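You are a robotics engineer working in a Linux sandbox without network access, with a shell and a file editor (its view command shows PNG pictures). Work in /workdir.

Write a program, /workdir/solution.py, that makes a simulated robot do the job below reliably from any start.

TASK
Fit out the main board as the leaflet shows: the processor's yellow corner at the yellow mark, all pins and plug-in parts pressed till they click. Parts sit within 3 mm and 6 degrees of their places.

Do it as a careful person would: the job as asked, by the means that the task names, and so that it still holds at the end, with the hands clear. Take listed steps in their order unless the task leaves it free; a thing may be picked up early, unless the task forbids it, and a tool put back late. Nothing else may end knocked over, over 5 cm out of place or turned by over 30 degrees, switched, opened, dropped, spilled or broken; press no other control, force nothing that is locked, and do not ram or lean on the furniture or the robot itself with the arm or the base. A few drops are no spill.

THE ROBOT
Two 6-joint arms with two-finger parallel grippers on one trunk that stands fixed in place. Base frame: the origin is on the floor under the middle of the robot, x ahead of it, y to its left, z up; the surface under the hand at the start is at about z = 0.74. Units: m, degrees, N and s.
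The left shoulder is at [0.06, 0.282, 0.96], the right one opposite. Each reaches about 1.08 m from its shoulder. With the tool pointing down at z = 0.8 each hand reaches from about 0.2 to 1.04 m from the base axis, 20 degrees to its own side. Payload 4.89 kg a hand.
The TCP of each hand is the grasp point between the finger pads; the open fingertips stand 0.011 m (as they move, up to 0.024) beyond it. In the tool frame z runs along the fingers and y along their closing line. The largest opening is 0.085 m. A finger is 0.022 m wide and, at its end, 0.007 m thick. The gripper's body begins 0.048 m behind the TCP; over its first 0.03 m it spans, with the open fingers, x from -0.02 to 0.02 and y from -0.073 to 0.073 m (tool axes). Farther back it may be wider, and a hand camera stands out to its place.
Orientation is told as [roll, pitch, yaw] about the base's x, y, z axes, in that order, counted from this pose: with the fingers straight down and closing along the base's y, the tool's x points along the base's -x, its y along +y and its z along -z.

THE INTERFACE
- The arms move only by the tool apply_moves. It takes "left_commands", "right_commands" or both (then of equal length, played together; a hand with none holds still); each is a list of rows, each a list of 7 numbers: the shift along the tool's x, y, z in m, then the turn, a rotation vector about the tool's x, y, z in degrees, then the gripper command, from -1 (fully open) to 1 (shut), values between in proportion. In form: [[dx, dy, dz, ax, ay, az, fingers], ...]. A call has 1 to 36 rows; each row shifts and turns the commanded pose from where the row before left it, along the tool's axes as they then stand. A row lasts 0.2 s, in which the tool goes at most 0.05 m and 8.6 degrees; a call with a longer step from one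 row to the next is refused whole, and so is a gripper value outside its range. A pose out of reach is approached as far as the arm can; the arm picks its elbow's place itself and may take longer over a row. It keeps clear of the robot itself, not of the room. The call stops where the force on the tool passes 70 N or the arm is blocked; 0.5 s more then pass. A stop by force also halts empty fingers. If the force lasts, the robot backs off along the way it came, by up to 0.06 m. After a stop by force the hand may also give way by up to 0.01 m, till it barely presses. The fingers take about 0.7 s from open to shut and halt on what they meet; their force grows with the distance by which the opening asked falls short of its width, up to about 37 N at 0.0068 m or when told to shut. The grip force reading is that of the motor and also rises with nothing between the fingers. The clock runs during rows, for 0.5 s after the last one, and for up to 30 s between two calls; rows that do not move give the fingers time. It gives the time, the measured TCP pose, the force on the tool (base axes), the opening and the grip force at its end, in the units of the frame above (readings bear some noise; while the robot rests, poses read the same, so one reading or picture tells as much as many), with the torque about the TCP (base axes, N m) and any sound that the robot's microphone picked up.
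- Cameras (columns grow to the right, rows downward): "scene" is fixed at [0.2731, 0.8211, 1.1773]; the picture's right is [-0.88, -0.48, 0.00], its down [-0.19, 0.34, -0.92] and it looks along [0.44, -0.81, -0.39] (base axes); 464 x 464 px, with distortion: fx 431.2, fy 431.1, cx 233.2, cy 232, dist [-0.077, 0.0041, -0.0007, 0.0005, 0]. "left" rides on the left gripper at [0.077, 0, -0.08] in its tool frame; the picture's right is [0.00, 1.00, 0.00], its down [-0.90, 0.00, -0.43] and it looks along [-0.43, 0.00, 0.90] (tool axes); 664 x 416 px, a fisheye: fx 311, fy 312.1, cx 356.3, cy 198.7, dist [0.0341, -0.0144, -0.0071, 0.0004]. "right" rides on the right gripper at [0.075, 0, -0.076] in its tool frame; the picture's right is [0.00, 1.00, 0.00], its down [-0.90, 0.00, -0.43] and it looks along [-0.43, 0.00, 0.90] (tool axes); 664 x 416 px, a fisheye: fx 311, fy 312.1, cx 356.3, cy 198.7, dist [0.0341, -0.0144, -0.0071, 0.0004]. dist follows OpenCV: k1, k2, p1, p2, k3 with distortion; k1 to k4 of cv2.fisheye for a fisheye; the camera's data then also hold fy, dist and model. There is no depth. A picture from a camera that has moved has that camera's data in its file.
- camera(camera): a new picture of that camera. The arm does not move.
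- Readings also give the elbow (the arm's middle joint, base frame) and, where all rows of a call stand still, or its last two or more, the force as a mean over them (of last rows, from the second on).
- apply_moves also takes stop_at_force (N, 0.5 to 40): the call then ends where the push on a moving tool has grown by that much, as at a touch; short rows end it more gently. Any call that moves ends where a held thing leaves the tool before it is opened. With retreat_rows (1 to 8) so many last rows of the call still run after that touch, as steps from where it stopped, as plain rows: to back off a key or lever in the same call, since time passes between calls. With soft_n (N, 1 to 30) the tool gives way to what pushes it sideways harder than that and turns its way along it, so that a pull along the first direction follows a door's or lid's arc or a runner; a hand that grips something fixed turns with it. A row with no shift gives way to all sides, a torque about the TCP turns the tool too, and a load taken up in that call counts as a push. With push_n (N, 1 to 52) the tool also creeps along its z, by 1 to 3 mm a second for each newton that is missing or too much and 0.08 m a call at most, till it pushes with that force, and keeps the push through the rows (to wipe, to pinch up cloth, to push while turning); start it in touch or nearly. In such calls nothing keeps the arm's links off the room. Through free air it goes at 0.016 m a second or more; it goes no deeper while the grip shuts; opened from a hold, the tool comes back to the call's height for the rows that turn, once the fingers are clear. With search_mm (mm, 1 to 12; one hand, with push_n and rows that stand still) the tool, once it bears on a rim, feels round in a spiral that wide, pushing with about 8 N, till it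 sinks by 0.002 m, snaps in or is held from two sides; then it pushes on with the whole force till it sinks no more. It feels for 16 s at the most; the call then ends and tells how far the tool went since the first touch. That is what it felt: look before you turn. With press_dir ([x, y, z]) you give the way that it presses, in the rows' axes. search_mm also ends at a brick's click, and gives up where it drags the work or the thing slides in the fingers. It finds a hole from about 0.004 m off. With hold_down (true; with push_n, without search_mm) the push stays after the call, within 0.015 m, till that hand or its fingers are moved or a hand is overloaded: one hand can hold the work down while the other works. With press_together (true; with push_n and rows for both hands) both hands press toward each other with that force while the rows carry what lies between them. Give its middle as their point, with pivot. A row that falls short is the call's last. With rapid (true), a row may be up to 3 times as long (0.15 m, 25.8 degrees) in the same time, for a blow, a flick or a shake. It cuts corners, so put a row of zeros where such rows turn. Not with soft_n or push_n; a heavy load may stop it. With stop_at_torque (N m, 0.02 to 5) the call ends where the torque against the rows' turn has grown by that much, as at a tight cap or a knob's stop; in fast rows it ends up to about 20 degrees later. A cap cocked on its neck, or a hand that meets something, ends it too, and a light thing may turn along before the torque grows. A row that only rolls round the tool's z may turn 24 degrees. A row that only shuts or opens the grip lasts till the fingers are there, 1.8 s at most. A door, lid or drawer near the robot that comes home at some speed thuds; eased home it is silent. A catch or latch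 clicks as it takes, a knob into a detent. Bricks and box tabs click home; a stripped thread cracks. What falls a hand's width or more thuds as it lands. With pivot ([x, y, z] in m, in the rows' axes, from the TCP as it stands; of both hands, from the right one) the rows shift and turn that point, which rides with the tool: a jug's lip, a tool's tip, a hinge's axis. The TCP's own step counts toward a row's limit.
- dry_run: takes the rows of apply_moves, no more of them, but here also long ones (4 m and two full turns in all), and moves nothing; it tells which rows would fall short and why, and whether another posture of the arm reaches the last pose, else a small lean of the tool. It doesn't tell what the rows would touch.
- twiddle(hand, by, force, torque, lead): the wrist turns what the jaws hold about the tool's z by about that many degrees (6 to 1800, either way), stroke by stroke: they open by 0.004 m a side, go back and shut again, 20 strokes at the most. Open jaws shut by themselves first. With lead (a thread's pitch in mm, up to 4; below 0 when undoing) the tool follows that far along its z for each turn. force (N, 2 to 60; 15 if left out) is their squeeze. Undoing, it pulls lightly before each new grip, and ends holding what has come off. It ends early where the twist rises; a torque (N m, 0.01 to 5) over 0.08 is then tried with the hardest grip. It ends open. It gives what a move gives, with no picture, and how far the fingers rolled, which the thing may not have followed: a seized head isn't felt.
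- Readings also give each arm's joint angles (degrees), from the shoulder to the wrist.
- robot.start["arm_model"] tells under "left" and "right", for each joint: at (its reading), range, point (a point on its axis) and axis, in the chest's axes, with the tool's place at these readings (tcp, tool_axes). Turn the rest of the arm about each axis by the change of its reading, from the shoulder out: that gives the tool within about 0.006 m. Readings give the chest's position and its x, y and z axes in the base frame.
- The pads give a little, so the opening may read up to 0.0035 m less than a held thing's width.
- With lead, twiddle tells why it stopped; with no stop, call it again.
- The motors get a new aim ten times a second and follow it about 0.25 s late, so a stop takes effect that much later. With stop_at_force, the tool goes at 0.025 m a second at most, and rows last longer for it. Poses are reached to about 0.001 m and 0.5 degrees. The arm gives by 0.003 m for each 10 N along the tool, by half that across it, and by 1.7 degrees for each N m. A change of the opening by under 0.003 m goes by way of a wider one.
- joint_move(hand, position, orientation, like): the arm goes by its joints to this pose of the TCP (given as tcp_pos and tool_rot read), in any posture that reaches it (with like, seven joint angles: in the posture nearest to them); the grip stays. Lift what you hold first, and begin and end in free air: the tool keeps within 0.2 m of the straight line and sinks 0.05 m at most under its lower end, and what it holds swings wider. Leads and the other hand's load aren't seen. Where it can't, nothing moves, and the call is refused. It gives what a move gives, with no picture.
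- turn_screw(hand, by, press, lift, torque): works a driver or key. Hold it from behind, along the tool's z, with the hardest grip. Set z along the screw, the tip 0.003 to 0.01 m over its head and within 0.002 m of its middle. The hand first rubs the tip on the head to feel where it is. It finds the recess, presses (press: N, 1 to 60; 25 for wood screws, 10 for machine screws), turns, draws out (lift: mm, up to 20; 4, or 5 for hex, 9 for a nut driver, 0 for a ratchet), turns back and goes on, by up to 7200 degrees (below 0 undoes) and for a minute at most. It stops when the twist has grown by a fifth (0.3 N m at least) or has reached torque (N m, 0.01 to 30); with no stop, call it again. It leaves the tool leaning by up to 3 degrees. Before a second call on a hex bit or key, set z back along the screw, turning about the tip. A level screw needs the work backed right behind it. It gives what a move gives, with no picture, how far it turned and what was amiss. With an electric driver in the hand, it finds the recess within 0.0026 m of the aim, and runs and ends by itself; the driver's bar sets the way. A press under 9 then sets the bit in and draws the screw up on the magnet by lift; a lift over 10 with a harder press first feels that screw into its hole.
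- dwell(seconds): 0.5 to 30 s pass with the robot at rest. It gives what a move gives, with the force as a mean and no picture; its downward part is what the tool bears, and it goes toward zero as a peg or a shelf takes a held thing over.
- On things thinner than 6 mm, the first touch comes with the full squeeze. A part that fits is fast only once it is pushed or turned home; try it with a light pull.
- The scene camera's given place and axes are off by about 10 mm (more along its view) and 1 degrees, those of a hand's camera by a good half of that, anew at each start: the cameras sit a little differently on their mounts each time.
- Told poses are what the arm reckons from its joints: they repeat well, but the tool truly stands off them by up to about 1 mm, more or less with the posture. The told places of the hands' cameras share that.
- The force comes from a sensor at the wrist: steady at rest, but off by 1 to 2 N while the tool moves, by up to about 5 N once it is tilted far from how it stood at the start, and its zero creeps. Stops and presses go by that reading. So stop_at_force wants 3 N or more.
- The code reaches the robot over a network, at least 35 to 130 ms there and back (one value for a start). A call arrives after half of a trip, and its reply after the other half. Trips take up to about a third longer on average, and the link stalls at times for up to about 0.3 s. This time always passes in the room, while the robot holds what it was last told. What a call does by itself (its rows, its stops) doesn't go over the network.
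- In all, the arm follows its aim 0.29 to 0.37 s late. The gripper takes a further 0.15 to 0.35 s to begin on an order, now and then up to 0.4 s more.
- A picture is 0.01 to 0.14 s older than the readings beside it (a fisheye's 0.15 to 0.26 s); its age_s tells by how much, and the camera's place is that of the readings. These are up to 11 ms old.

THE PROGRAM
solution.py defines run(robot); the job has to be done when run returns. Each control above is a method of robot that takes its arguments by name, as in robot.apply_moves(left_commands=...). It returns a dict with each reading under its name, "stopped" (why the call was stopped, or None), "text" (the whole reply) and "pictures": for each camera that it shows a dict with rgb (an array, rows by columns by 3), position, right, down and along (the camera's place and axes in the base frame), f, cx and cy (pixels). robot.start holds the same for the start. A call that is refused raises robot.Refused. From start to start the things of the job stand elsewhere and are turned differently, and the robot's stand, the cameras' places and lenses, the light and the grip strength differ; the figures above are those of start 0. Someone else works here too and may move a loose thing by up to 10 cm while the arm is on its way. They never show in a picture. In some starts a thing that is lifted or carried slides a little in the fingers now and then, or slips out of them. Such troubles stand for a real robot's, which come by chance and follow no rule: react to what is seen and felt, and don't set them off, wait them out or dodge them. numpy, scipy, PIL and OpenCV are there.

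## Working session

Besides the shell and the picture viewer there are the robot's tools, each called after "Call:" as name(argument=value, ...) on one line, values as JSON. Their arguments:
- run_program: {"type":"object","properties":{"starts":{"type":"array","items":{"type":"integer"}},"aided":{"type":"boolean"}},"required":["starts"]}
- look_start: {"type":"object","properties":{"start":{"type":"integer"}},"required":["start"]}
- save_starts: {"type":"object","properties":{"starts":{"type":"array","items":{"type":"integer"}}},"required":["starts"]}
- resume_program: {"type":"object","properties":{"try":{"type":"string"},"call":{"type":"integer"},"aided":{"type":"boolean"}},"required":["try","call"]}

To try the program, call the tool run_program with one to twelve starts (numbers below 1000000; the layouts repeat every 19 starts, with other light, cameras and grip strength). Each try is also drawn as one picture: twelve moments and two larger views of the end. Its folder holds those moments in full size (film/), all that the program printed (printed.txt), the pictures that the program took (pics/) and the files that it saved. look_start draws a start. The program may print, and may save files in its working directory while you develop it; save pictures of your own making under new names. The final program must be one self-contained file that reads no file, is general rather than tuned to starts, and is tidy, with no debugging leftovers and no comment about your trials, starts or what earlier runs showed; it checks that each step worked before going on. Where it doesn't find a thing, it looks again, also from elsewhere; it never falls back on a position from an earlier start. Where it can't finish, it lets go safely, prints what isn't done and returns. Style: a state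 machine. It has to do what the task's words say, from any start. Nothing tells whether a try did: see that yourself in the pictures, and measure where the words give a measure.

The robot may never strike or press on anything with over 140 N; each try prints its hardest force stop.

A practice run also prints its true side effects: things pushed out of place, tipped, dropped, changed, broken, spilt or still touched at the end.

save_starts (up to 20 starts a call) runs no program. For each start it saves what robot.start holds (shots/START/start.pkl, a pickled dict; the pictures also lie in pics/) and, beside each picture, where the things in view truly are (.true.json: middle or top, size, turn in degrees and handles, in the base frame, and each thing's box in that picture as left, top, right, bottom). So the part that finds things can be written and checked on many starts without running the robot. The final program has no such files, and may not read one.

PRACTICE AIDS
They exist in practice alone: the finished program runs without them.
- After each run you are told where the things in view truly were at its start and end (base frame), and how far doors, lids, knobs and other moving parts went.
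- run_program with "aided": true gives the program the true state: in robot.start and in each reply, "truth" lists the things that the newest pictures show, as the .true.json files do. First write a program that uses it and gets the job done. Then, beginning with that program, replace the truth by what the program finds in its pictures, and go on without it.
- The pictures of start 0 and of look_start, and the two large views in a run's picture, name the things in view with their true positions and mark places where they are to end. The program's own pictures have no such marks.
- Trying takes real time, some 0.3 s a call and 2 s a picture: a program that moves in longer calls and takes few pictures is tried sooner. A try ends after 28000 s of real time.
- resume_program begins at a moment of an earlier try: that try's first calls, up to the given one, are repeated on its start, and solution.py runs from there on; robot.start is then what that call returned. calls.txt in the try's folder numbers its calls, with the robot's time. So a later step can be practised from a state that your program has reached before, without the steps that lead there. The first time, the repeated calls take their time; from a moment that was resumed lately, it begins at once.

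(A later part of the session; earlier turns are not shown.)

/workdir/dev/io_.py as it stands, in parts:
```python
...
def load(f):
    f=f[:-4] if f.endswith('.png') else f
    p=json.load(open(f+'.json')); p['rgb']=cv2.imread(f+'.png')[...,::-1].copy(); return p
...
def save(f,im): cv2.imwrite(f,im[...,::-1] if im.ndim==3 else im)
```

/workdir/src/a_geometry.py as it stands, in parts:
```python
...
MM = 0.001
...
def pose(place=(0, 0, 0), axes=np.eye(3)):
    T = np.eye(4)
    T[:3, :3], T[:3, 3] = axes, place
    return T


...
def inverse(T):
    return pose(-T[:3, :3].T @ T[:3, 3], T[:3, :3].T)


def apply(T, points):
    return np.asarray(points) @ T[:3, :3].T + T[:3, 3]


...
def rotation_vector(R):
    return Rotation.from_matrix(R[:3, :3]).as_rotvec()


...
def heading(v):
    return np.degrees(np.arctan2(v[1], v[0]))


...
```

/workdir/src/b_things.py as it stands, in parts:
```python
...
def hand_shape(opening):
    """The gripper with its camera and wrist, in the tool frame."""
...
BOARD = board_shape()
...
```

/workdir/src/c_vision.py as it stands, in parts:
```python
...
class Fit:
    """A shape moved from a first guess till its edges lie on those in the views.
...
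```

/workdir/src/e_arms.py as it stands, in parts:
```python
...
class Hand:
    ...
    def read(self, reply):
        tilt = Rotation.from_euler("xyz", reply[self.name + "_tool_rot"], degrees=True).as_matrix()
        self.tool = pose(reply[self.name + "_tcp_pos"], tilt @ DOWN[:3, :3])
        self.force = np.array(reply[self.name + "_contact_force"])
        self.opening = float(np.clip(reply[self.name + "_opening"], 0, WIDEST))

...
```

Call:
run_program(starts=[1,18], aided=true)

```text
start 1: the program ran to its end; ended at 579 s after 438 calls; force stops 0; side effects: none; picture: runs/010_start1/film.png
truly, at the start (base frame, m): main board middle [0.579, 0.036, 0.759], turned -92.0 degrees; processor middle [0.703, -0.132, 0.759], turned 0.0 degrees; finned cooler middle [0.683, -0.272, 0.761], turned 0.0 degrees; push pin middle [0.618, -0.126, 0.766], turned 90.0 degrees; push pin middle [0.504, -0.155, 0.747], turned -71.0 degrees; push pin middle [0.654, -0.161, 0.751], turned -138.0 degrees; push pin middle [0.604, -0.224, 0.751], turned -53.0 degrees; memory card middle [0.54, -0.182, 0.761], turned -90.0 degrees; memory card middle [0.575, -0.183, 0.761], turned -90.0 degrees; sound card middle [0.771, 0.335, 0.742], turned -56.0 degrees; network card middle [0.713, 0.204, 0.75], turned 148.0 degrees; square heat sink middle [0.759, 0.012, 0.75], turned -30.0 degrees; narrow heat sink middle [0.625, 0.349, 0.755], turned 152.0 degrees; disk module middle [0.586, 0.316, 0.766], turned -90.0 degrees; security module middle [0.587, 0.266, 0.76], turned -90.0 degrees; boot stick middle [0.587, 0.216, 0.766], turned -90.0 degrees
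truly, at the end (base frame, m): main board middle [0.577, 0.036, 0.759], turned -91.0 degrees; finned cooler middle [0.596, -0.001, 0.788], turned -1.0 degrees; push pin middle [0.559, 0.038, 0.783], turned 88.0 degrees; push pin middle [0.504, -0.155, 0.747], turned -71.0 degrees; push pin middle [0.652, -0.162, 0.752], turned -138.0 degrees; push pin middle [0.605, -0.225, 0.751], turned -53.0 degrees; memory card middle [0.526, 0.0, 0.777], turned -91.0 degrees; memory card middle [0.575, -0.183, 0.761], turned -90.0 degrees; sound card middle [0.769, 0.336, 0.742], turned -55.0 degrees; network card middle [0.712, 0.203, 0.75], turned 149.0 degrees; square heat sink middle [0.564, 0.092, 0.773], turned -1.0 degrees; narrow heat sink middle [0.623, 0.35, 0.755], turned 149.0 degrees; disk module middle [0.5, 0.133, 0.781], turned -91.0 degrees; security module middle [0.499, 0.095, 0.775], turned -91.0 degrees; boot stick middle [0.532, 0.134, 0.781], turned -91.0 degrees; start button block middle [0.388, 0.353, 0.752], turned -47.0 degrees
real 876.9445984363556

start 18: the program ran to its end; ended at 344 s after 260 calls; force stops 0; side effects: none; picture: runs/010_start18/film.png
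truly, at the start (base frame, m): main board middle [0.659, 0.047, 0.759], turned -91.0 degrees; processor middle [0.675, -0.131, 0.759], turned 1.0 degrees; finned cooler middle [0.749, -0.223, 0.761], turned 7.0 degrees; push pin middle [0.583, -0.176, 0.751], turned 24.0 degrees; push pin middle [0.629, -0.248, 0.751], turned 94.0 degrees; push pin middle [0.513, -0.297, 0.746], turned -61.0 degrees; push pin middle [0.627, -0.3, 0.746], turned 120.0 degrees; memory card middle [0.514, -0.187, 0.761], turned -89.0 degrees; memory card middle [0.549, -0.186, 0.761], turned -89.0 degrees; sound card middle [0.716, 0.321, 0.749], turned 109.0 degrees; network card middle [0.672, 0.267, 0.778], turned 180.0 degrees; square heat sink middle [0.428, 0.139, 0.75], turned -61.0 degrees; narrow heat sink middle [0.82, 0.33, 0.751], turned -177.0 degrees; disk module middle [0.578, 0.318, 0.766], turned -90.0 degrees; security module middle [0.578, 0.268, 0.76], turned -90.0 degrees; boot stick middle [0.578, 0.218, 0.766], turned -90.0 degrees
truly, at the end (base frame, m): main board middle [0.659, 0.046, 0.759], turned -91.0 degrees; processor middle [0.675, -0.131, 0.759], turned 1.0 degrees; finned cooler middle [0.749, -0.223, 0.761], turned 7.0 degrees; push pin middle [0.582, -0.177, 0.752], turned 24.0 degrees; push pin middle [0.629, -0.246, 0.752], turned 94.0 degrees; push pin middle [0.513, -0.297, 0.746], turned -61.0 degrees; push pin middle [0.627, -0.3, 0.746], turned 120.0 degrees; memory card middle [0.608, 0.01, 0.777], turned -91.0 degrees; memory card middle [0.549, -0.186, 0.761], turned -89.0 degrees; sound card middle [0.716, 0.321, 0.749], turned 109.0 degrees; network card middle [0.712, 0.085, 0.77], turned -46.0 degrees; square heat sink middle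 [0.428, 0.139, 0.75], turned -61.0 degrees; narrow heat sink middle [0.68, -0.056, 0.772], turned -91.0 degrees; disk module middle [0.578, 0.318, 0.766], turned -90.0 degrees; security module middle [0.578, 0.268, 0.76], turned -90.0 degrees; boot stick middle [0.578, 0.218, 0.766], turned -90.0 degrees
real 429.48821353912354
```

```bash
cd /workdir && awk '/^    \[/{n++; if($0~/heard/ || n%2==1 && n<14) print; next} {n=0; print}' runs/010_start1/out.txt | sed 's/  */ /g' | cut -c1-170
```

```text
===== processor score 0.60 [ 0.3 -1. -0.3] 0.8
grasp None [-0.4 0.4 0.4 0.1 -0.2 -0. ] [ 0.5 -0.4 -0.1 0.1 -0.2 -0. ]
hover op 34.4 board 0.55 [-0.7 -0.4 -0.3] part 0.50 [-0. 1.1 1.5] 1.3
 off 1.8 0 [ 1.9 0.4 10.7] [ 1.9 0.4 10.7] -> [ 1.8 0.4 10.7] [ 0. -0.1 0.9] stopped in row 4 (ri []
 off 0 1.8 [-0.7 0.7 10.6] [ 0.2 2.2 10.8] -> [ 0.1 2.4 10.7] [-0.3 -0.2 0.8] stopped in row 4 (ri []
 off 0 1.0 [ 0.7 0.6 10.6] [-0.5 1. 10.9] -> [-0.5 1.2 10.9] [-0.3 0.2 0.4] stopped in row 4 (ri []
 off 0 0 [ 0.3 -0.5 10.7] [-0.1 0.6 10.6] -> [-0.1 0.8 10.5] [0.1 0.3 0. ] stopped in row 4 (ri []
 [-0.3 0.8 10.6] [ 0.5 -0.6 3. ] 
 [-0.2 0.8 10.5] [-0. 0.8 4.1] 
 [-0.2 0.8 10.4] [ 0.7 -0.3 8.7] 
 [-0.3 0.8 10.4] [ 0.9 -0.6 10.7] 
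 eased [-0.4 0.8 10.4] [ 1.2 -0.2 5. ]
 after 0.57 [34.9 22.1 5.9] []
===== cooler score 0.40 [-0.2 0.6 -0.5] 4.9
grasp None [ 0.5 0.2 -0.1 -0. 0.1 0. ] [-0.5 0.1 -0.1 -0. 0.1 0. ]
hover op 49.9 board 0.62 [ 0.3 -0.2 -0. ] part 0.30 [-0.4 0.3 -0.3] 1.0
 off 1.8 0 [ 1.9 -0.1 18. ] [ 1.9 -0.1 18. ] -> [ 1.7 0.1 14.7] [-1.2 0.2 1.3] stopped in row 5 (ri []
 off 0 1.8 [-0.3 1.7 18.2] [-0.3 1.7 18.2] -> [-0.6 1.4 14.6] [ 0. -0.2 1. ] stopped in row 5 (ri []
 off 0 1.0 [ 0.9 0.5 18.1] [-0.4 1.1 17.9] -> [ 0. 0.8 13.7] [ 0.2 -0.8 1.2] stopped in row 6 (ri []
 off 0 0 [-0.4 0.9 17.9] [-0.3 0.2 18.1] -> [-0.1 0.2 13. ] [-0.7 0.1 1.3] stopped in row 7 (ri []
 [-0.1 0.2 13. ] [-0.6 0.1 1.2] 
 [-0.1 0.2 12.9] [-1.8 -0.4 5.4] 
 [-0. 0.2 12.8] [-2.9 -1.1 9.8] 
 [-0. 0.2 12.8] [-4.1 0.9 12. ] 
 eased [ 0.1 0.1 12.7] [-1. -0.6 5.3]
 after 0.32 [34.9 20.2 11.9] []
===== push pin score 0.57 [ 0. -1.2 -0.1] 0.0
grasp None [-0.1 -0.1 -0.7 0.1 -0.1 0.2] [-0.1 -0.1 1. 0.1 -0.1 0.2]
hover op 12.8 board 0.57 [ 0.1 -0.4 -0.2] part 0.48 [-0.6 -0.4 -0.1] 0.2
 off 1.8 0 [ 1.4 0.6 16.6] [ 1.5 -0. 16.6] -> [ 2.2 0.5 12.6] [-0.6 0.3 -0.4] stopped in row 6 (ri []
 off 0 1.8 [-0.1 0.4 16.2] [ 0.3 2.6 16.9] -> [ 0.5 3. 12.8] [-0. 0.2 0.9] stopped in row 6 (ri []
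 off 0 1.0 [-0.7 0.8 16. ] [ 0. 0.5 17.1] -> [-0.1 0.6 6.7] [-0.1 -0.6 -0.2] stopped in row 10 (r []
 off 0 0 [ 0.6 -0.2 16.3] [ 0.1 0.5 16.2] -> [-0. 0.3 6.8] [ 0.7 -0.1 0.2] stopped in row 10 (r []
 [-0. 0.3 6.8] [-0.1 -0.2 2.8] 
 [-0. 0.3 6.8] [-0.6 -0.3 4.8] 
 [0.1 0.4 6. ] [-1.5 -1.4 8.4] 
 [-0. 0.4 5.2] [-1.4 -1.8 9.9] 
 [-0. 0.3 4.5] [-1.9 -1.9 11.4] 
 [-0. 0.4 4.4] [-2.3 -1.9 13.4] 
 [0.2 0.3 1.1] [-1.7 -1.8 12.5] ['heard: snap']
 eased [0.3 0.7 0.4] [ 0.2 -0.4 9.4]
 after 0.40 [ -2.7 -17.3 0.4] []
===== square heat sink score 0.61 [-0.5 0. -0.1] 0.4
grasp None [ 0.2 0.2 0.3 -0.1 0.1 0.2] [-0.2 0.5 -0.4 0. -0.3 -0.2]
hover op 28.0 board 0.48 [-0.1 1.1 0.1] part 0.53 [-1.2 1. -0.3] 0.4
 off 1.8 0 [1.8 0. 7.4] [1.8 0. 7.4] -> [ 1.8 -0.2 5.1] [ 0.1 -0.5 1.2] stopped in row 5 (le []
 off 0 1.8 [0.3 1.7 7.2] [-0.5 1.2 8.2] -> [-0.1 1.1 5.2] [ 0.2 -0.3 0.7] stopped in row 5 (le []
 off 0 1.0 [0.3 1.6 7. ] [-0.5 0.9 8.2] -> [-0.6 1. 5.1] [ 0.3 -0.2 1.3] stopped in row 4 (le []
 off 0 0 [-0.3 0.4 7.3] [ 0. -0.7 8.2] -> [ 0.6 -0.8 5.2] [-0.4 -0.7 0.8] stopped in row 4 (le []
 [ 0.7 -0.8 5.1] [-0.2 -0.3 2.9] 
 [ 0.9 -0.9 5. ] [-1. -0.4 5.5] 
 [ 1.1 -0.8 5. ] [-2.1 0. 10.1] 
 [ 1.5 -0.9 4.9] [-0.6 -1. 11.3] 
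 [ 1.8 -0.8 4.8] [-1.9 -0.9 15.7] 
 [ 2.4 -0.7 4.5] [-2.1 -0.3 18. ] 
 [ 2.5 -0.8 3.6] [-3.2 0.2 20.2] 
 eased [ 2.4 -1.2 1.1] [ 1. 0.3 11. ]
 after 0.41 [-56.9 -17.9 1.3] []
===== coin cell score 0.57 [-1.4 1.1 0. ] 0.3
grasp None [ 0.5 -0.5 0.3 0.1 0.2 -0.1] [ 0.1 -0.1 -0.5 0.1 0.2 -0.1]
hover op 3.2 board 0.51 [-2.6 1.4 0. ] part 0.10 [-0. -0.7 0. ] 0.1
 off 1.8 0 [ 2.2 -0. 13.5] [ 1.5 -0.3 13.7] -> [ 1.6 -0. 10.7] [0.2 0.1 1.3] stopped in row 5 (le []
 off 0 1.8 [ 0. 1.6 12.8] [-0.4 1.6 13.8] -> [-0.7 1.6 7.9] [-0.4 0.5 -0.7] stopped in row 7 (le []
 off 0 1.0 [ 0.7 1.1 13.5] [-0.2 0.9 13.7] -> [-0.8 1.7 7.2] [-0.5 1. -1.2] stopped in row 7 (le []
 off 0 0 [ 0.6 -0.3 14.2] [ 0.2 -0.4 13. ] -> [ 0.3 -0.1 10.6] [0.3 0.7 1.8] stopped in row 5 (le []
 [ 0.3 -0.2 10.5] [-0. -0.1 2.4] 
 [ 0.5 0. 10.4] [0.2 0.1 4.7] 
 [ 0.3 0.1 10.2] [-0.2 0.5 9.7] 
 [-0.7 1.5 7.2] [-1.2 4. 5.6] 
 [-0.7 1.4 6.3] [-1.4 3.6 6.2] 
 [-0.7 1.4 5.9] [-1.7 2.8 8.4] 
 [-0.9 1.3 4.9] [-1.9 2. 11. ] 
 [-0.9 1.5 2.5] [-2.5 3.2 8.2] ['heard: snap']
 eased [-0.9 1.4 0.5] [4.1 1.3 5. ]
 after 0.56 [-99. -20.2 0.8] []
===== disk module score 0.58 [-2.5 0.5 -0. ] 0.2
grasp None [ 0.1 0.1 -0.2 -0.3 -0.3 0.1] [-0.1 -0.1 0.2 0. 0.3 0.1]
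hover op 6.4 board 0.55 [-3.1 1.3 0.4] part 0.11 [-0.5 -0.3 0. ] 0.1
 off 1.8 0 [ 1.3 0.2 10.5] [ 2.2 0.5 10.5] -> [2.1 0.2 7. ] [0.5 0.2 0.8] stopped in row 4 (le []
 off 0 1.8 [-0.2 1.6 9.7] [-0.2 1.7 9.9] -> [0.1 1.6 1. ] [-0.4 0.1 -1.4] stopped in row 9 (le ['heard: snap']
 off 0 1.0 [-0.4 0.9 10.7] [-0.3 0.8 10.6] -> [0.7 1.1 1. ] [0.7 0.2 0. ] stopped in row 9 (le ['heard: popclock: 335.4', 'heard: snap']
 off 0 0 [-0.2 -0.2 10.5] [-0.1 -0.5 10.4] -> [0.7 0.6 0.9] [ 1.1 0.1 -2.7] stopped in row 9 (le ['heard: popclock: 340.4', 'heard: snap']
 [0.6 0.6 0.9] [ 3.1 0.2 -0.5] 
 [0.6 0.6 0.9] [ 3.1 -0.5 2.2] 
 [0.6 0.6 0.9] [ 2.7 -1.6 7.5] 
 [0.6 0.6 0.9] [ 2. -3.2 12.7] 
 [0.6 0.6 0.9] [ 1.7 -3.9 15.2] 
 [0.6 0.6 0.9] [ 1.3 -5.5 19.7] 
 [0.6 0.7 0.9] [ 0.4 -3. 22.4] 
 eased [0.7 0.8 0.7] [ 0.2 -1.5 9.4]
 after 0.64 [-96.7 -79. 0.8] []
===== boot stick score 0.49 [-4.2 0.7 -0.1] 0.4
grasp None [ 0.1 -0.3 0.5 -0.1 -0.2 -0.1] [-0.2 0.2 -0.6 -0.3 0.4 -0.1]
hover op 8.0 board 0.51 [-4.3 1. 0.2] part 0.05 [0.2 0.2 0.2] 0.2
 off 1.8 0 [ 1.3 0.2 11.3] [ 1.3 -0.1 10.4] -> [1.4 0. 7.7] [-0. 0.1 0.2] stopped in row 4 (le []
 off 0 1.8 [-0.2 1.5 10.6] [-0.2 1.7 10.6] -> [-0.5 2.4 6.6] [-0. 0.2 -0.3] stopped in row 6 (le []
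 off 0 1.0 [ 0.7 0. 10.9] [-0.1 1. 10.6] -> [-0.5 2. 6.2] [-0.3 1.7 0.2] stopped in row 6 (le []
 off 0 0 [ 0.7 -1. 11.6] [ 0.6 -0.3 10.6] -> [-0.1 1.8 9.1] [-0.9 2.7 -0.2] stopped in row 3 (le []
 [-0.1 1.8 9.1] [-0.7 2.9 2.1] 
 [-0.4 2. 8. ] [-1.4 2.5 2.2] 
 [-0.2 2. 7.1] [-1.6 2. 4.6] 
 [-0.3 1.9 6.1] [-1.6 1.8 6.6] 
 [-0.3 1.8 5.4] [-1.4 1.3 7.8] 
 [-0.2 1.8 4.4] [-1.8 1. 10.6] 
 [-0.3 1.8 2.4] [-1.6 1.5 8.7] ['heard: snap']
 eased [-0.2 1.9 0.6] [1.5 1.5 8.3]
 after 0.64 [-99.1 -47.1 -0.2] []
===== security module score 0.04 [-0.8 0.6 -0. ] 0.4
grasp None [-0.1 0.2 -0.2 0.1 -0.1 0. ] [-0.6 -0.2 0.5 -0.1 0.4 0. ]
hover op 6.4 board 0.47 [-4.3 0.4 0.2] part 0.12 [-0.2 -0.3 0.1] 0.1
 off 1.8 0 [ 1.2 -0. 9.9] [2.3 0.6 9.9] -> [2.3 1.1 6.8] [ 0. -0.3 1.2] stopped in row 5 (le []
 off 0 1.8 [ 0.2 0.8 10.1] [-0.3 1.7 10. ] -> [0.2 2.4 1.1] [0.1 0.3 0.1] stopped in row 9 (le ['heard: snap']
 off 0 1.0 [-0.7 0.9 10.6] [ 0.2 1.1 10.5] -> [0.3 1.9 1.2] [ 0.5 0.3 -1.9] stopped in row 9 (le ['heard: popclock: 466.1', 'heard: snap']
 off 0 0 [-0.1 -1.2 10.6] [-0.5 -0.2 10.4] -> [0.5 1.2 4.8] [ 0.5 3. -0.8] stopped in row 7 (le ['heard: popclock: 471.1']
 [0.2 1.1 5.1] [1.1 3.2 2.3] 
 [0. 1.3 3.2] [1.9 3.6 1.4] 
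 [0.8 0.9 1. ] [2.4 4.5 0.1] ['heard: snap']
 [0.8 1. 1. ] [1.8 2.7 5.5] 
 [0.8 1. 1. ] [1.8 2.5 8.1] 
 [0.8 1. 1. ] [ 1. 1.2 13. ] 
 [0.8 1.1 1. ] [ 0.7 0.6 15.8] 
 eased [0.7 1.1 0.9] [ 2. -1.9 7.7]
 after 0.51 [-58.8 -79.1 0.9] []
===== memory card score 0.54 [-0.2 -0.2 0. ] 0.8
grasp None [-0.4 -0.1 -0.3 0.3 -0.1 -0.3] [ 0.1 0.2 -0. -0.2 -0.2 0.2]
hover op 3.5 board 0.40 [-2.3 -1.4 -0.4] part 0.53 [ 0.1 0.8 -0.1] 0.8
 off 1.8 0 [ 1.5 -0.2 9.4] [ 1.5 -0.5 9.4] -> [2.3 0.1 6.5] [-0.3 -0.2 2.4] stopped in row 5 (ri []
 off 0 1.8 [-0.5 1.4 8.4] [1. 2. 9.4] -> [0. 2.5 7. ] [0.2 0.4 1.1] stopped in row 5 (ri []
 off 0 1.0 [-0.1 -0.2 9. ] [0.5 1.3 9.1] -> [0.3 1.7 7.1] [-0.3 -0.2 -0. ] stopped in row 5 (ri []
 off 0 0 [-0.2 -0.5 9. ] [-0.2 -0.2 8.8] -> [-0.4 -0.5 2. ] [-0.6 -0.7 -0.8] stopped in row 7 (ri ['heard: snap']
 [-0.4 -0.5 2. ] [-0.3 -0.7 -0.6] 
 [-0.4 -0.5 2. ] [ 0.1 -1.8 4.8] 
 [-0.5 -0.5 2. ] [-1.9 -3. 6.7] 
 [-0.5 -0.5 2. ] [-1. -4. 11.1] 
 [-0.5 -0.5 2. ] [ 0.1 -5.3 15.9] 
 [-0.5 -0.5 2. ] [ 2.9 -5.1 18.4] 
 [-0.5 -0.5 2. ] [ 3.7 -6.5 23.4] 
 eased [-0.5 -0.4 1.8] [-3.4 -2.1 11.4]
 after 0.58 [ 35. -50. 1.2] []
```

```bash
cd /workdir && awk '/^    \[/{n++; if($0~/heard/ || n%2==1 && n<14) print; next} {n=0; print}' runs/010_start18/out.txt | sed 's/  */ /g; s/stopped in row//' | cut -c1-170; cat > /tmp/a.py <<'E'
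exec(open('/workdir/dev/lib.py').read())
ims=[]
for s in (1,18):
  V=shown(s,'010')
  for v in V:
    if v.tag in('processor grip','processor hover','processor in','processor done','cooler in','cooler done','push pin hover','push pin done','square heat sink done','coin cell hover','disk module hover','switch done','buzzer done','network card pre','network card hover','network card done'):
        ims.append(draw(v,[],apply(v.tool,(0,0,0.03 if 'done' not in v.tag else 0.065)),0.06,400,text=v.tag))
save('m.png',tile(ims,4))
E
python3 /tmp/a.py
```

```text
===== narrow heat sink score 0.59 [ 1.5 -1. -0.2] 0.1
grasp None [-0.3 -0.6 -0.8 -0.1 0.2 -0.2] [-0.2 0.8 0.1 -0.1 0.2 -0.2]
hover op 13.9 board 0.64 [ 0.5 -0.1 0.5] part 0.58 [-0.6 -0.2 -0.2] 0.2
 off 1.8 0 [1.7 0.3 7.7] [1.8 0.1 7.4] -> [1.9 0.1 5.4] [0.1 0.1 1.2]  6 (le []
 off 0 1.8 [0.4 1.5 7.4] [0.2 1.6 7.4] -> [-0.1 1.1 1.7] [ 0.4 -1.4 -2. ]  8 (le ['heard: snap']
 off 0 1.0 [0.1 1.1 8.7] [0.1 1.1 8.7] -> [0. 1.3 1.5] [ 0.7 0.5 -1.8]  8 (le ['heard: popclock: 32.0', 'heard: snap']
 off 0 0 [ 0. -0.2 8.9] [-0.1 -0.2 7.5] -> [-0.1 0.6 3.5] [0.8 0.5 0.9]  6 (le ['heard: popclock: 34.6']
 [-0. 0.5 3.5] [1.3 3.8 3.3] 
 [-0. 0.6 2.5] [1.4 4.7 4. ] 
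 [0.1 1. 1.6] [-0.1 3.6 3.4] ['heard: snap']
 [0. 1. 1.6] [2. 6.1 5.9] 
 [0. 1.1 1.6] [2.8 6.8 9.8] 
 [0. 1.1 1.6] [ 3.1 7.1 11.4] 
 [0. 1. 1.6] [ 3.7 8.8 15.4] 
 [0. 1. 1.5] [ 3.8 9.1 17.2] 
 eased [ 0.1 -0.5 -2.3] [-3.6 2.2 10.3]
 after 0.62 [99.9 21.6 2.1] []
===== switch score 0.69 [ 0.6 -0.7 -0. ] 0.2
grasp None [ 0.6 0.5 0.7 -0.1 0.2 0.1] [-0. -0.3 -0.3 0.3 -0.1 -0.4]
hover op 13.9 board 0.60 [ 1.1 -1.4 0.6] part 0.44 [ 1.1 -0.9 0.8] 0.7
 off 1.8 0 [ 1.2 0.3 11. ] [ 2. -0.8 11.3] -> [2.2 0.2 6.9] [0.2 3.2 1.7]  7 (le []
 off 0 1.8 [ 0.4 1.4 11.2] [-0.5 2.3 11.1] -> [-0.4 2.1 8.2] [ 0. -0.5 0.9]  6 (le []
 off 0 1.0 [-0.2 0.9 11.4] [-0.5 0.6 10.3] -> [1.3 1.1 5.8] [ 1.6 0.2 -0.8]  6 (le []
 off 0 0 [-1.1 -0.1 12.4] [-0.3 -0.6 10.8] -> [-0.4 -0.6 8.3] [-0.3 -0.1 0.8]  6 (le []
 [-0.5 -0.6 8.3] [0.1 0.2 2.3] 
 [ 0. -0.5 8.1] [-0.6 0.6 4.3] 
 [0.6 0.6 6.4] [2.3 2.5 5.4] 
 [1. 1.1 2.6] [2.6 2.2 0.1] 
 [1.7 1.2 1.7] [4.5 4.8 4.2] ['heard: snap']
 [1.7 1.2 1.7] [4.6 5.4 6.8] 
 [1.7 1.2 1.7] [ 4.8 6.7 11.6] 
 eased [1.6 1. 1.4] [-5.7 5.1 9.1]
 after 0.63 [-60.9 -52. 1.2] []
===== buzzer score 0.55 [-0.8 2.7 0.1] 0.0
grasp None [-0.4 0.6 0.1 -0. -0.1 -0.2] [ 0.6 -0.3 0.5 -0. -0.1 -0.2]
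hover op 13.9 board 0.54 [ 1. -1.3 0.4] part 0.16 [ 0.4 -0.8 0.4] 0.3
 off 1.8 0 [ 1.4 -0.1 10.9] [ 2.2 0.2 11.2] -> [1.5 1.1 6.1] [-1.4 1.8 -0.9]  6 (le []
 off 0 1.8 [ 0.4 0.3 12.2] [ 0.3 2.2 11.1] -> [1. 1.6 1.9] [ 1.3 -0.1 -1.3]  9 (le ['heard: snap']
 off 0 1.0 [-0.7 1.9 11.9] [-0. 1.1 10.9] -> [1.1 1.5 2. ] [ 2.1 1.7 -1.4]  9 (le ['heard: popclock: 163.6', 'heard: snap']
 off 0 0 [-1.2 -0.1 12.2] [ 0.3 0.3 11.2] -> [ 0.3 -0.1 8.7] [0. 0. 1.9]  5 (le ['heard: popclock: 168.5']
 [ 0.3 -0. 8.6] [ 0. -0.4 3.1] 
 [ 0.1 -0.4 8.4] [0.7 0.4 6.9] 
 [-0.4 -1.1 8.4] [0.1 0.8 8.5] 
 [-0. -1.3 8.3] [ 0.1 0.5 10.3] 
 [-0.5 -1.7 8.2] [ 0.8 2. 14.8] 
 [-0.4 -2. 7.9] [ 0.2 2.2 17.7] 
 [-0.7 -2. 6.7] [ 0.9 1. 18.2] 
 eased [-0.6 -1.7 1.3] [ 0.6 -0.2 8.8]
 after 0.14 [-26.9 58.2 -0.5] []
===== memory card score 0.48 [ 0.7 -0.2 0.2] 0.5
grasp None [ 0.1 0.2 -0. 0. 0.2 0.3] [-0.1 0.4 -0.2 0. 0.2 -0.2]
hover op 3.6 board 0.51 [ 0.4 -1.5 0.3] part 0.44 [-0.1 -0.3 0. ] 0.4
 off 1.8 0 [ 1.7 -0.4 8.5] [ 1.7 -0.4 8.5] -> [ 1.4 -0.2 6. ] [-0.5 -0. 0.4]  6 (ri []
 off 0 1.8 [-0.1 1.1 8.9] [0.6 2.1 9. ] -> [0.2 2.5 6.7] [-0.1 -0.2 0.4]  5 (ri []
 off 0 1.0 [0.8 0.9 8.7] [-0.3 1. 9.6] -> [-0.8 -0.4 1.7] [ 0.4 -1.1 -1.4]  8 (ri ['heard: snap']
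 off 0 0 [-0.1 0.7 6.1] [-0.4 0.7 9.2] -> [ 0.4 -0.9 1.8] [ 3.4 -3.9 9.1]  8 (ri []
 [ 0.4 -0.9 1.8] [ 4.3 -8.4 13.6] 
 [ 0.4 -1. 1.8] [ 4.8 -8.9 15.7] 
 [ 0.4 -0.8 1.8] [ 5.6 -9.8 20.7] 
 [ 0.4 -0.8 1.8] [ 5.8 -10.7 22.3] 
 [ 0.4 -0.8 1.8] [ 6.4 -11.7 26.8] 
 [ 0.3 -0.8 1.8] [ 7.5 -12.6 31. ] 
 [ 0.3 -0.8 1.8] [ 7.6 -13.3 33.2] 
 eased [-0.4 -0.7 -3.9] [-6.1 -2. 13.9]
 after 0.47 [ 35. -50. 0.7] []
===== network card score 0.50 [ 2.4 -0.2 0.1] 1.0
grasp None [-0.1 -0. -0.3 0.1 0.1 0.1] [ 0.1 -0.3 0. -0.2 -0.2 0.2]
hover op 1.7 board 0.52 [ 0.1 -1.6 0.4] part 0.54 [-1.2 0.5 -0.4] 0.5
 off 1.8 0 [ 1.3 0.9 12. ] [ 2.5 -0.2 12. ] -> [ 2.6 -0. 9.9] [-0.6 -0.4 1. ]  5 (le []
 off 0 1.8 [-1.1 1.1 11.8] [ 0.2 2.4 11.7] -> [0.3 2.3 9.8] [-0.2 -0.4 1.3]  5 (le []
 off 0 1.0 [-0.1 1. 11.6] [ 0.2 0.9 11.4] -> [0.2 1. 9.8] [-0.2 -0.3 0.1]  5 (le []
 off 0 0 [-0. -0.2 11.8] [ 0.3 0.8 11.6] -> [0.4 0.7 9.9] [0.5 0.5 1.1]  5 (le []
 [0.4 0.7 9.9] [0.3 0. 3.1] 
 [0.5 0.7 9.9] [ 0.7 -0.4 4.5] 
 [0.5 0.8 9.8] [ 0.7 -0.6 8.7] 
 [0.2 0.9 9.7] [ 1.3 0.7 10.5] 
 [0.3 1.2 9.7] [ 0.6 -0.8 14.3] 
 [0.5 1.5 9.7] [-0.2 -0.9 16.4] 
 [0.6 0.9 9.2] [ 0.1 -2.8 20.1] 
 eased [0.2 1. 3.7] [-0.2 -1.4 9.7]
 after 0.06 [-63.7 66.2 0.3] []
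```

View /workdir/v/m.png

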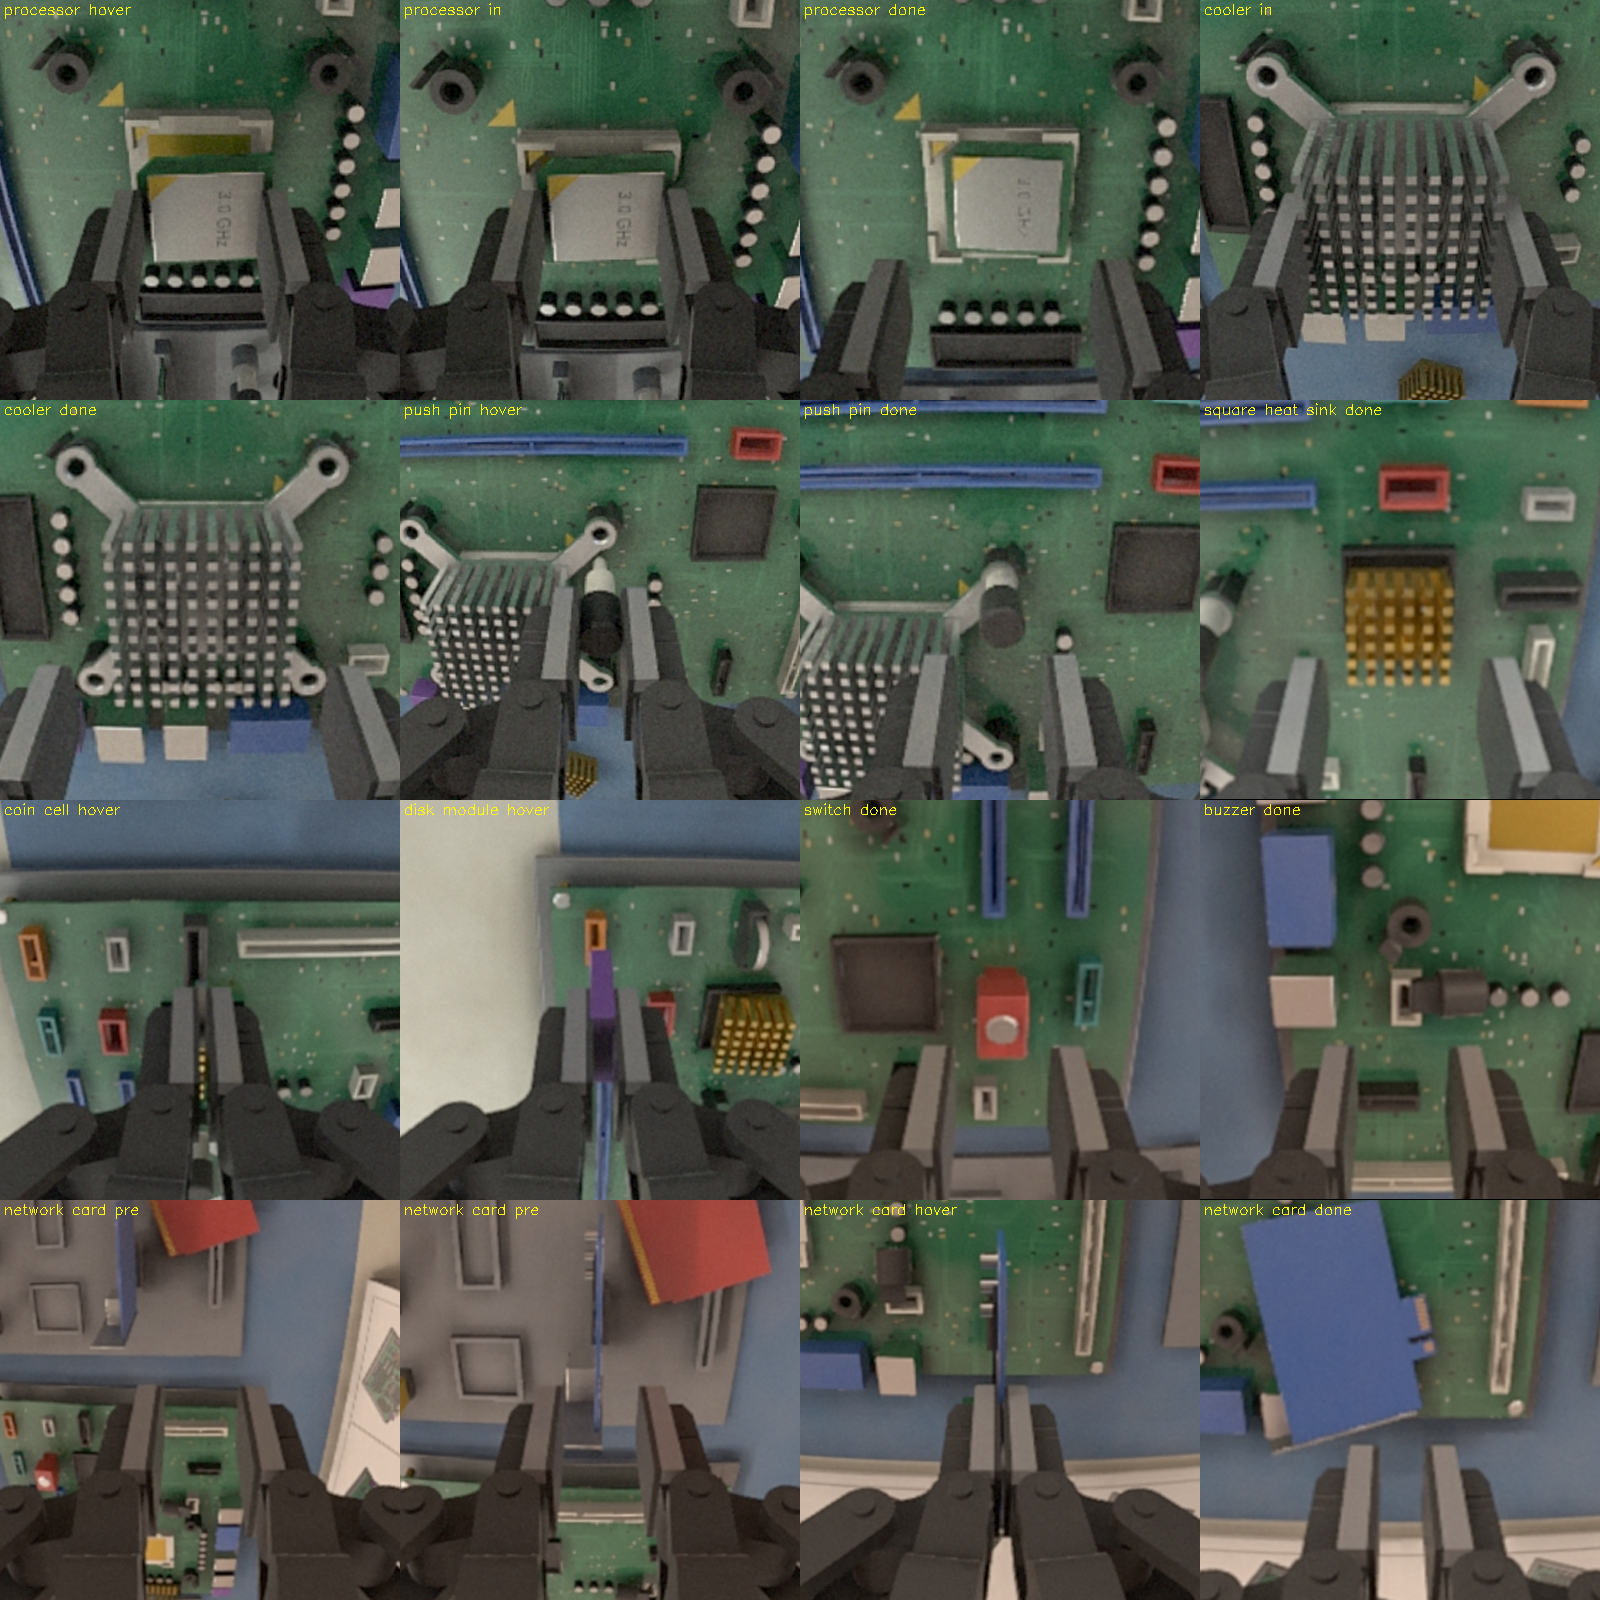

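```bash
cd /workdir && cat > /tmp/a.py <<'E'
exec(open('/workdir/dev/lib.py').read())
ims=[]
for s in (1,18):
  V=shown(s,'010'); print({h:mounterr(l) for h,l in {v.hand:v.lens for v in V}.items()})
  for v in V:
    if 'hover' in v.tag or 'done' in v.tag:
        v.others=[]; sh=hand_shape(v.opening)
        f=Fit(sh,v.tool,[v],(1.5,1.5,.5,.1,.1,.1),centre=v.tool[:3,3],axes=v.tool[:3,:3])
        print(s,v.hand,v.tag,'%.1f %.2f'%(v.opening*1e3,f.score),(inverse(v.tool)@f.pose)[:3,3]*1e3, '%.0f'%heading(v.tool[:3,0]))
        if s==1 and v.tag in('disk module hover','disk module done','memory card hover'): ims.append(draw(v,[(sh,v.tool)],apply(v.tool,(0,0,0.01)),0.04,550))
save('m.png',tile(ims,3))
E
python3 /tmp/a.py; cat runs/010_start1/pics/000_left.json; cat runs/007_start1/pics/000_left.json
```

```text
{'right': array([-0.18, -3.41, -1.51, -0.56,  0.59, -0.25]), 'left': array([-4.73, -3.67,  1.06, -0.44,  0.44, -0.14])}
1 right processor hover 34.4 0.51 [-2.06  0.06  1.73] 88
1 right processor done 42.9 0.51 [ 0.16  0.08 -0.13] 88
1 right cooler hover 49.9 0.49 [-1.02 -0.02  1.08] 178
1 right cooler done 57.9 0.62 [ 0.11 -0.02 -0.02] 178
1 right push pin hover 12.8 0.48 [-2.38 -0.06  1.89] 178
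1 right push pin done 20.3 0.62 [ 1.6  -0.04 -0.87] 178
1 left square heat sink hover 28.0 0.60 [-1.67  0.19  1.55] 178
1 left square heat sink done 35.5 0.62 [ 0.91  0.07 -0.5 ] 178
1 left coin cell hover 3.2 0.40 [-1.15  0.23  0.84] 88
1 left coin cell done 10.9 0.54 [ 1.91  0.05 -0.67] 88
1 left disk module hover 6.4 0.52 [-1.16  0.11  0.89] 88
1 left disk module done 14.1 0.59 [ 0.69  0.1  -0.39] 88
1 left boot stick hover 8.0 0.40 [-1.8   0.19  1.29] 88
1 left boot stick done 15.7 0.59 [ 1.58  0.07 -0.61] 88
1 left security module hover 6.4 0.49 [-1.25  0.12  0.94] 88
1 left security module done 14.1 0.57 [ 0.88  0.11 -0.32] 89
1 right memory card hover 3.5 0.49 [-1.29  0.05  0.51] 88
1 right memory card done 12.0 0.50 [ 1.32  0.06 -0.56] 89
{'left': array([-1.84,  2.83, -1.23,  0.32, -0.24, -0.36]), 'right': array([-2.  , -0.14,  7.92,  0.84, -0.63, -0.54])}
18 left narrow heat sink hover 13.9 0.59 [-1.16 -0.08  1.09] 179
18 left narrow heat sink done 22.1 0.64 [ 0.5  -0.1  -0.29] 179
18 left switch hover 13.9 0.60 [-1.19  0.01  1.05] -91
18 left switch done 22.1 0.64 [ 0.43 -0.04 -0.43] -91
18 left buzzer hover 13.9 0.51 [-1.84 -0.01  1.2 ] -91
18 left buzzer done 21.1 0.61 [ 1.08 -0.05 -0.78] -91
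18 right memory card hover 3.6 0.39 [-1.12  0.05  0.62] 89
18 right memory card done 11.9 0.46 [ 1.71 -0.05 -0.77] 89
18 left network card hover 1.7 0.52 [-0.85 -0.07  0.62] 180
18 left network card done 9.9 0.57 [ 1.57 -0.11 -0.72] 180
{"position": [0.4457, 0.2942, 1.1167], "right": [0.0014, 1.0, -0.0001], "down": [0.9025, -0.0013, 0.4307], "along": [0.4307, -0.0007, -0.9025], "f": 311.0, "cx": 356.3, "cy": 198.7, "fy": 312.1, "dist": [0.0341, -0.0144, -0.0071, 0.0004], "model": "fisheye", "age_s": 0.195}{"position": [0.4457, 0.2942, 1.1167], "right": [0.0014, 1.0, -0.0001], "down": [0.9025, -0.0013, 0.4307], "along": [0.4307, -0.0007, -0.9025], "f": 311.0, "cx": 356.3, "cy": 198.7, "fy": 312.1, "dist": [0.0341, -0.0144, -0.0071, 0.0004], "model": "fisheye", "age_s": 0.195}
```

View /workdir/v/m.png

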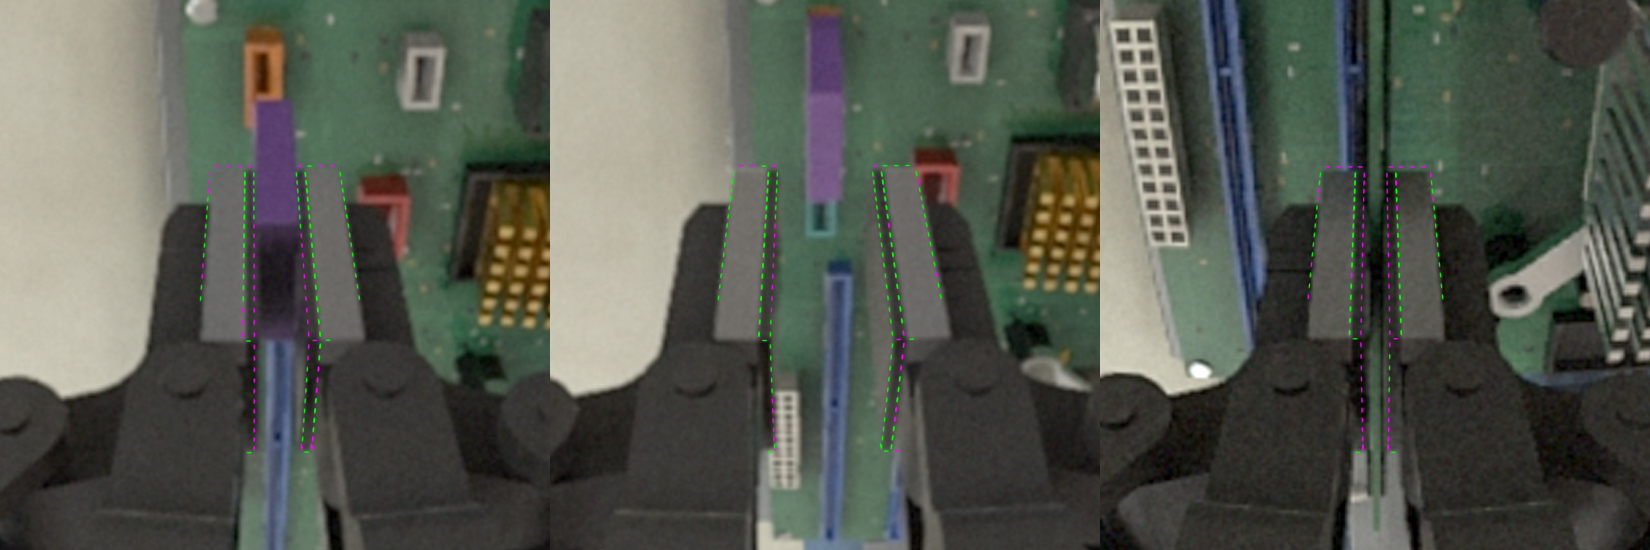

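```bash
cd /workdir && cat > /tmp/a.py <<'E'
exec(open('/workdir/dev/lib.py').read())
SE={'processor':(35,20,5),'cooler':(35,20,9.7),'push pin':(-2.5,-17.5,13),'square heat sink':(-57,-17,1.5),'coin cell':(-99,-20,10),'disk module':(-97,-79,7),'boot stick':(-99,-47,7),'security module':(-59,-79,7),'memory card':(35,-50,6),'narrow heat sink':(100,22,4),'switch':(-61,-52,8),'buzzer':(-27,58,8),'network card':(-64,66,8)}
M=pickle.load(open('/workdir/dev/mounts.pkl','rb'))
for s in (1,18):
  V=shown(s,'010'); B=M[s,'right'][1]
  for v in V:
    name,_,tag=v.tag.rpartition(' ')
    if tag in('hover','in','done') and name not in('processor','cooler','network card'):
        S=apply(B,np.array(SE[name])*MM)
        f=Fit(BOARD,B,[v],(3,3,2,1.5,1.5,1),centre=S,reaches=(8,4,2,2)); P=apply(f.pose,np.array(SE[name])*MM)
        print(s,v.hand[0],'%-22s %.2f'%(v.tag,f.score),'dS',(P-S)*1e3,'rot',np.degrees(rotation_vector(f.pose@inverse(B))),'S-tcp',(P-v.tool[:3,3])*1e3,'tooltilt',np.degrees(v.tool[:2,2]))
E
python3 /tmp/a.py
```

```text
1 r push pin hover         0.56 dS [ 0.06 -0.41 -0.22] rot [-0.1  -0.02  0.  ] S-tcp [ -0.19  -0.21 -71.24] tooltilt [-0.02 -0.11]
1 r push pin in            0.56 dS [ 0.1  -0.24 -0.13] rot [-0.06 -0.14  0.01] S-tcp [ -0.27  -0.27 -42.05] tooltilt [0.14 0.27]
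1 r push pin done          0.57 dS [-0.09 -0.35 -0.21] rot [0.02 0.01 0.03] S-tcp [  0.17  -0.03 -78.72] tooltilt [-0.24  0.22]
1 l square heat sink hover 0.47 dS [-0.14  1.14  0.14] rot [-0.07  0.04  0.07] S-tcp [  0.11   0.93 -50.9 ] tooltilt [0.01 0.47]
1 l square heat sink in    0.49 dS [0.02 1.29 0.18] rot [-0.04  0.02  0.05] S-tcp [ -1.95   0.49 -31.12] tooltilt [ 0.62 -0.05]
1 l square heat sink done  0.51 dS [-0.25  0.91  0.29] rot [0.09 0.13 0.1 ] S-tcp [ -0.94  -0.18 -66.52] tooltilt [-0.01  0.3 ]
1 l coin cell hover        0.51 dS [-2.62  1.44  0.07] rot [0.04 0.03 0.  ] S-tcp [ -1.19   0.48 -52.71] tooltilt [0.01 0.02]
1 l coin cell in           0.52 dS [-3.05  1.17 -0.08] rot [ 0.04 -0.06  0.04] S-tcp [  0.05  -1.74 -26.56] tooltilt [-0.25  0.7 ]
1 l coin cell done         0.53 dS [-2.63  1.17  0.21] rot [0.04 0.17 0.06] S-tcp [  1.7   -1.27 -64.34] tooltilt [-0.26  0.72]
1 l disk module hover      0.53 dS [-3.07  1.33  0.5 ] rot [ 0.11 -0.    0.07] S-tcp [ -1.36   0.47 -63.94] tooltilt [-0.23  0.05]
1 l disk module in         0.53 dS [-4.2   0.34  0.28] rot [0.13 0.   0.39] S-tcp [ -0.09  -1.25 -42.52] tooltilt [-0.26 -0.06]
1 l disk module done       0.54 dS [-4.38  0.72  0.2 ] rot [ 0.15 -0.03  0.4 ] S-tcp [  0.05  -1.69 -78.93] tooltilt [-0.74  0.24]
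1 l boot stick hover       0.50 dS [-4.32  1.01  0.19] rot [ 0.08 -0.11  0.4 ] S-tcp [ -1.61   0.32 -64.39] tooltilt [-0.53 -0.07]
1 l boot stick in          0.41 dS [-3.57  0.79  0.23] rot [-0.14  0.39  0.07] S-tcp [  1.18  -1.67 -41.42] tooltilt [ 0.05 -0.22]
1 l boot stick done        0.53 dS [-4.64  0.79 -0.02] rot [0.01 0.01 0.51] S-tcp [  1.55  -1.8  -78.97] tooltilt [-0.41 -0.35]
1 l security module hover  0.46 dS [-4.32  0.42  0.2 ] rot [ 0.06 -0.06  0.48] S-tcp [ -2.24   0.27 -55.18] tooltilt [-0.54  0.  ]
1 l security module in     0.38 dS [-4.65  0.2   0.48] rot [-0.1   0.26  0.57] S-tcp [  1.04  -0.79 -32.7 ] tooltilt [ 0.04 -0.18]
1 l security module done   0.48 dS [-5.76 -0.13  0.17] rot [ 0.09 -0.05  0.84] S-tcp [  0.45  -1.99 -70.08] tooltilt [-0.48  0.09]
1 r memory card hover      0.39 dS [-2.3  -1.39 -0.37] rot [0.09 0.17 0.75] S-tcp [ -3.74  -2.44 -54.57] tooltilt [0.15 0.09]
1 r memory card in         0.37 dS [-1.95 -1.28 -0.22] rot [-0.15  0.14  0.9 ] S-tcp [ -0.15  -1.31 -34.13] tooltilt [-0.36  0.17]
1 r memory card done       0.42 dS [-2.18 -1.23 -0.38] rot [0.07 0.16 0.87] S-tcp [ -0.76  -1.16 -68.98] tooltilt [-0.44  0.18]
18 l narrow heat sink hover 0.63 dS [ 0.52 -0.1   0.53] rot [-0.   -0.07  0.02] S-tcp [  0.21   0.01 -48.53] tooltilt [-0.02 -0.3 ]
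18 l narrow heat sink in    0.60 dS [ 0.85 -0.06  0.47] rot [-0.03 -0.12  0.08] S-tcp [  0.55  -0.11 -26.15] tooltilt [ 0.25 -0.23]
18 l narrow heat sink done  0.62 dS [ 0.74 -0.21  0.42] rot [-0.03 -0.07  0.03] S-tcp [  0.88  -0.38 -61.46] tooltilt [ 0.22 -0.27]
18 l switch hover           0.59 dS [ 1.04 -1.43  0.63] rot [ 0.08 -0.07 -0.01] S-tcp [ -0.51   0.09 -50.76] tooltilt [0.04 0.08]
18 l switch in              0.57 dS [ 0.96 -1.36  0.36] rot [ 0.02 -0.02 -0.  ] S-tcp [ -0.58   0.63 -28.34] tooltilt [-1.    0.32]
18 l switch done            0.59 dS [ 1.12 -1.58  0.6 ] rot [ 0.01 -0.1  -0.01] S-tcp [ -1.18   1.98 -65.73] tooltilt [-0.9   0.27]
18 l buzzer hover           0.54 dS [ 1.   -1.27  0.4 ] rot [0.01 0.05 0.02] S-tcp [ -1.21   0.8  -51.98] tooltilt [ 0.16 -0.03]
18 l buzzer in              0.51 dS [ 0.89 -1.37  0.35] rot [-0.01  0.01  0.02] S-tcp [ -3.17   1.75 -29.  ] tooltilt [ 0.17 -0.28]
18 l buzzer done            0.55 dS [ 0.99 -1.65  0.58] rot [0.   0.   0.02] S-tcp [ -2.19   0.88 -64.84] tooltilt [-0.22  0.08]
18 r memory card hover      0.50 dS [ 0.41 -1.5   0.33] rot [0.05 0.09 0.02] S-tcp [  1.08  -1.76 -54.25] tooltilt [-0.23 -0.12]
18 r memory card in         0.52 dS [-0.2  -2.28  0.22] rot [-0.    0.06  0.01] S-tcp [ -0.15  -0.8  -28.12] tooltilt [-0.34 -0.01]
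18 r memory card done       0.49 dS [-0.1  -2.27  0.36] rot [0.04 0.11 0.02] S-tcp [ -1.25   0.18 -67.14] tooltilt [-0.31  0.02]
```

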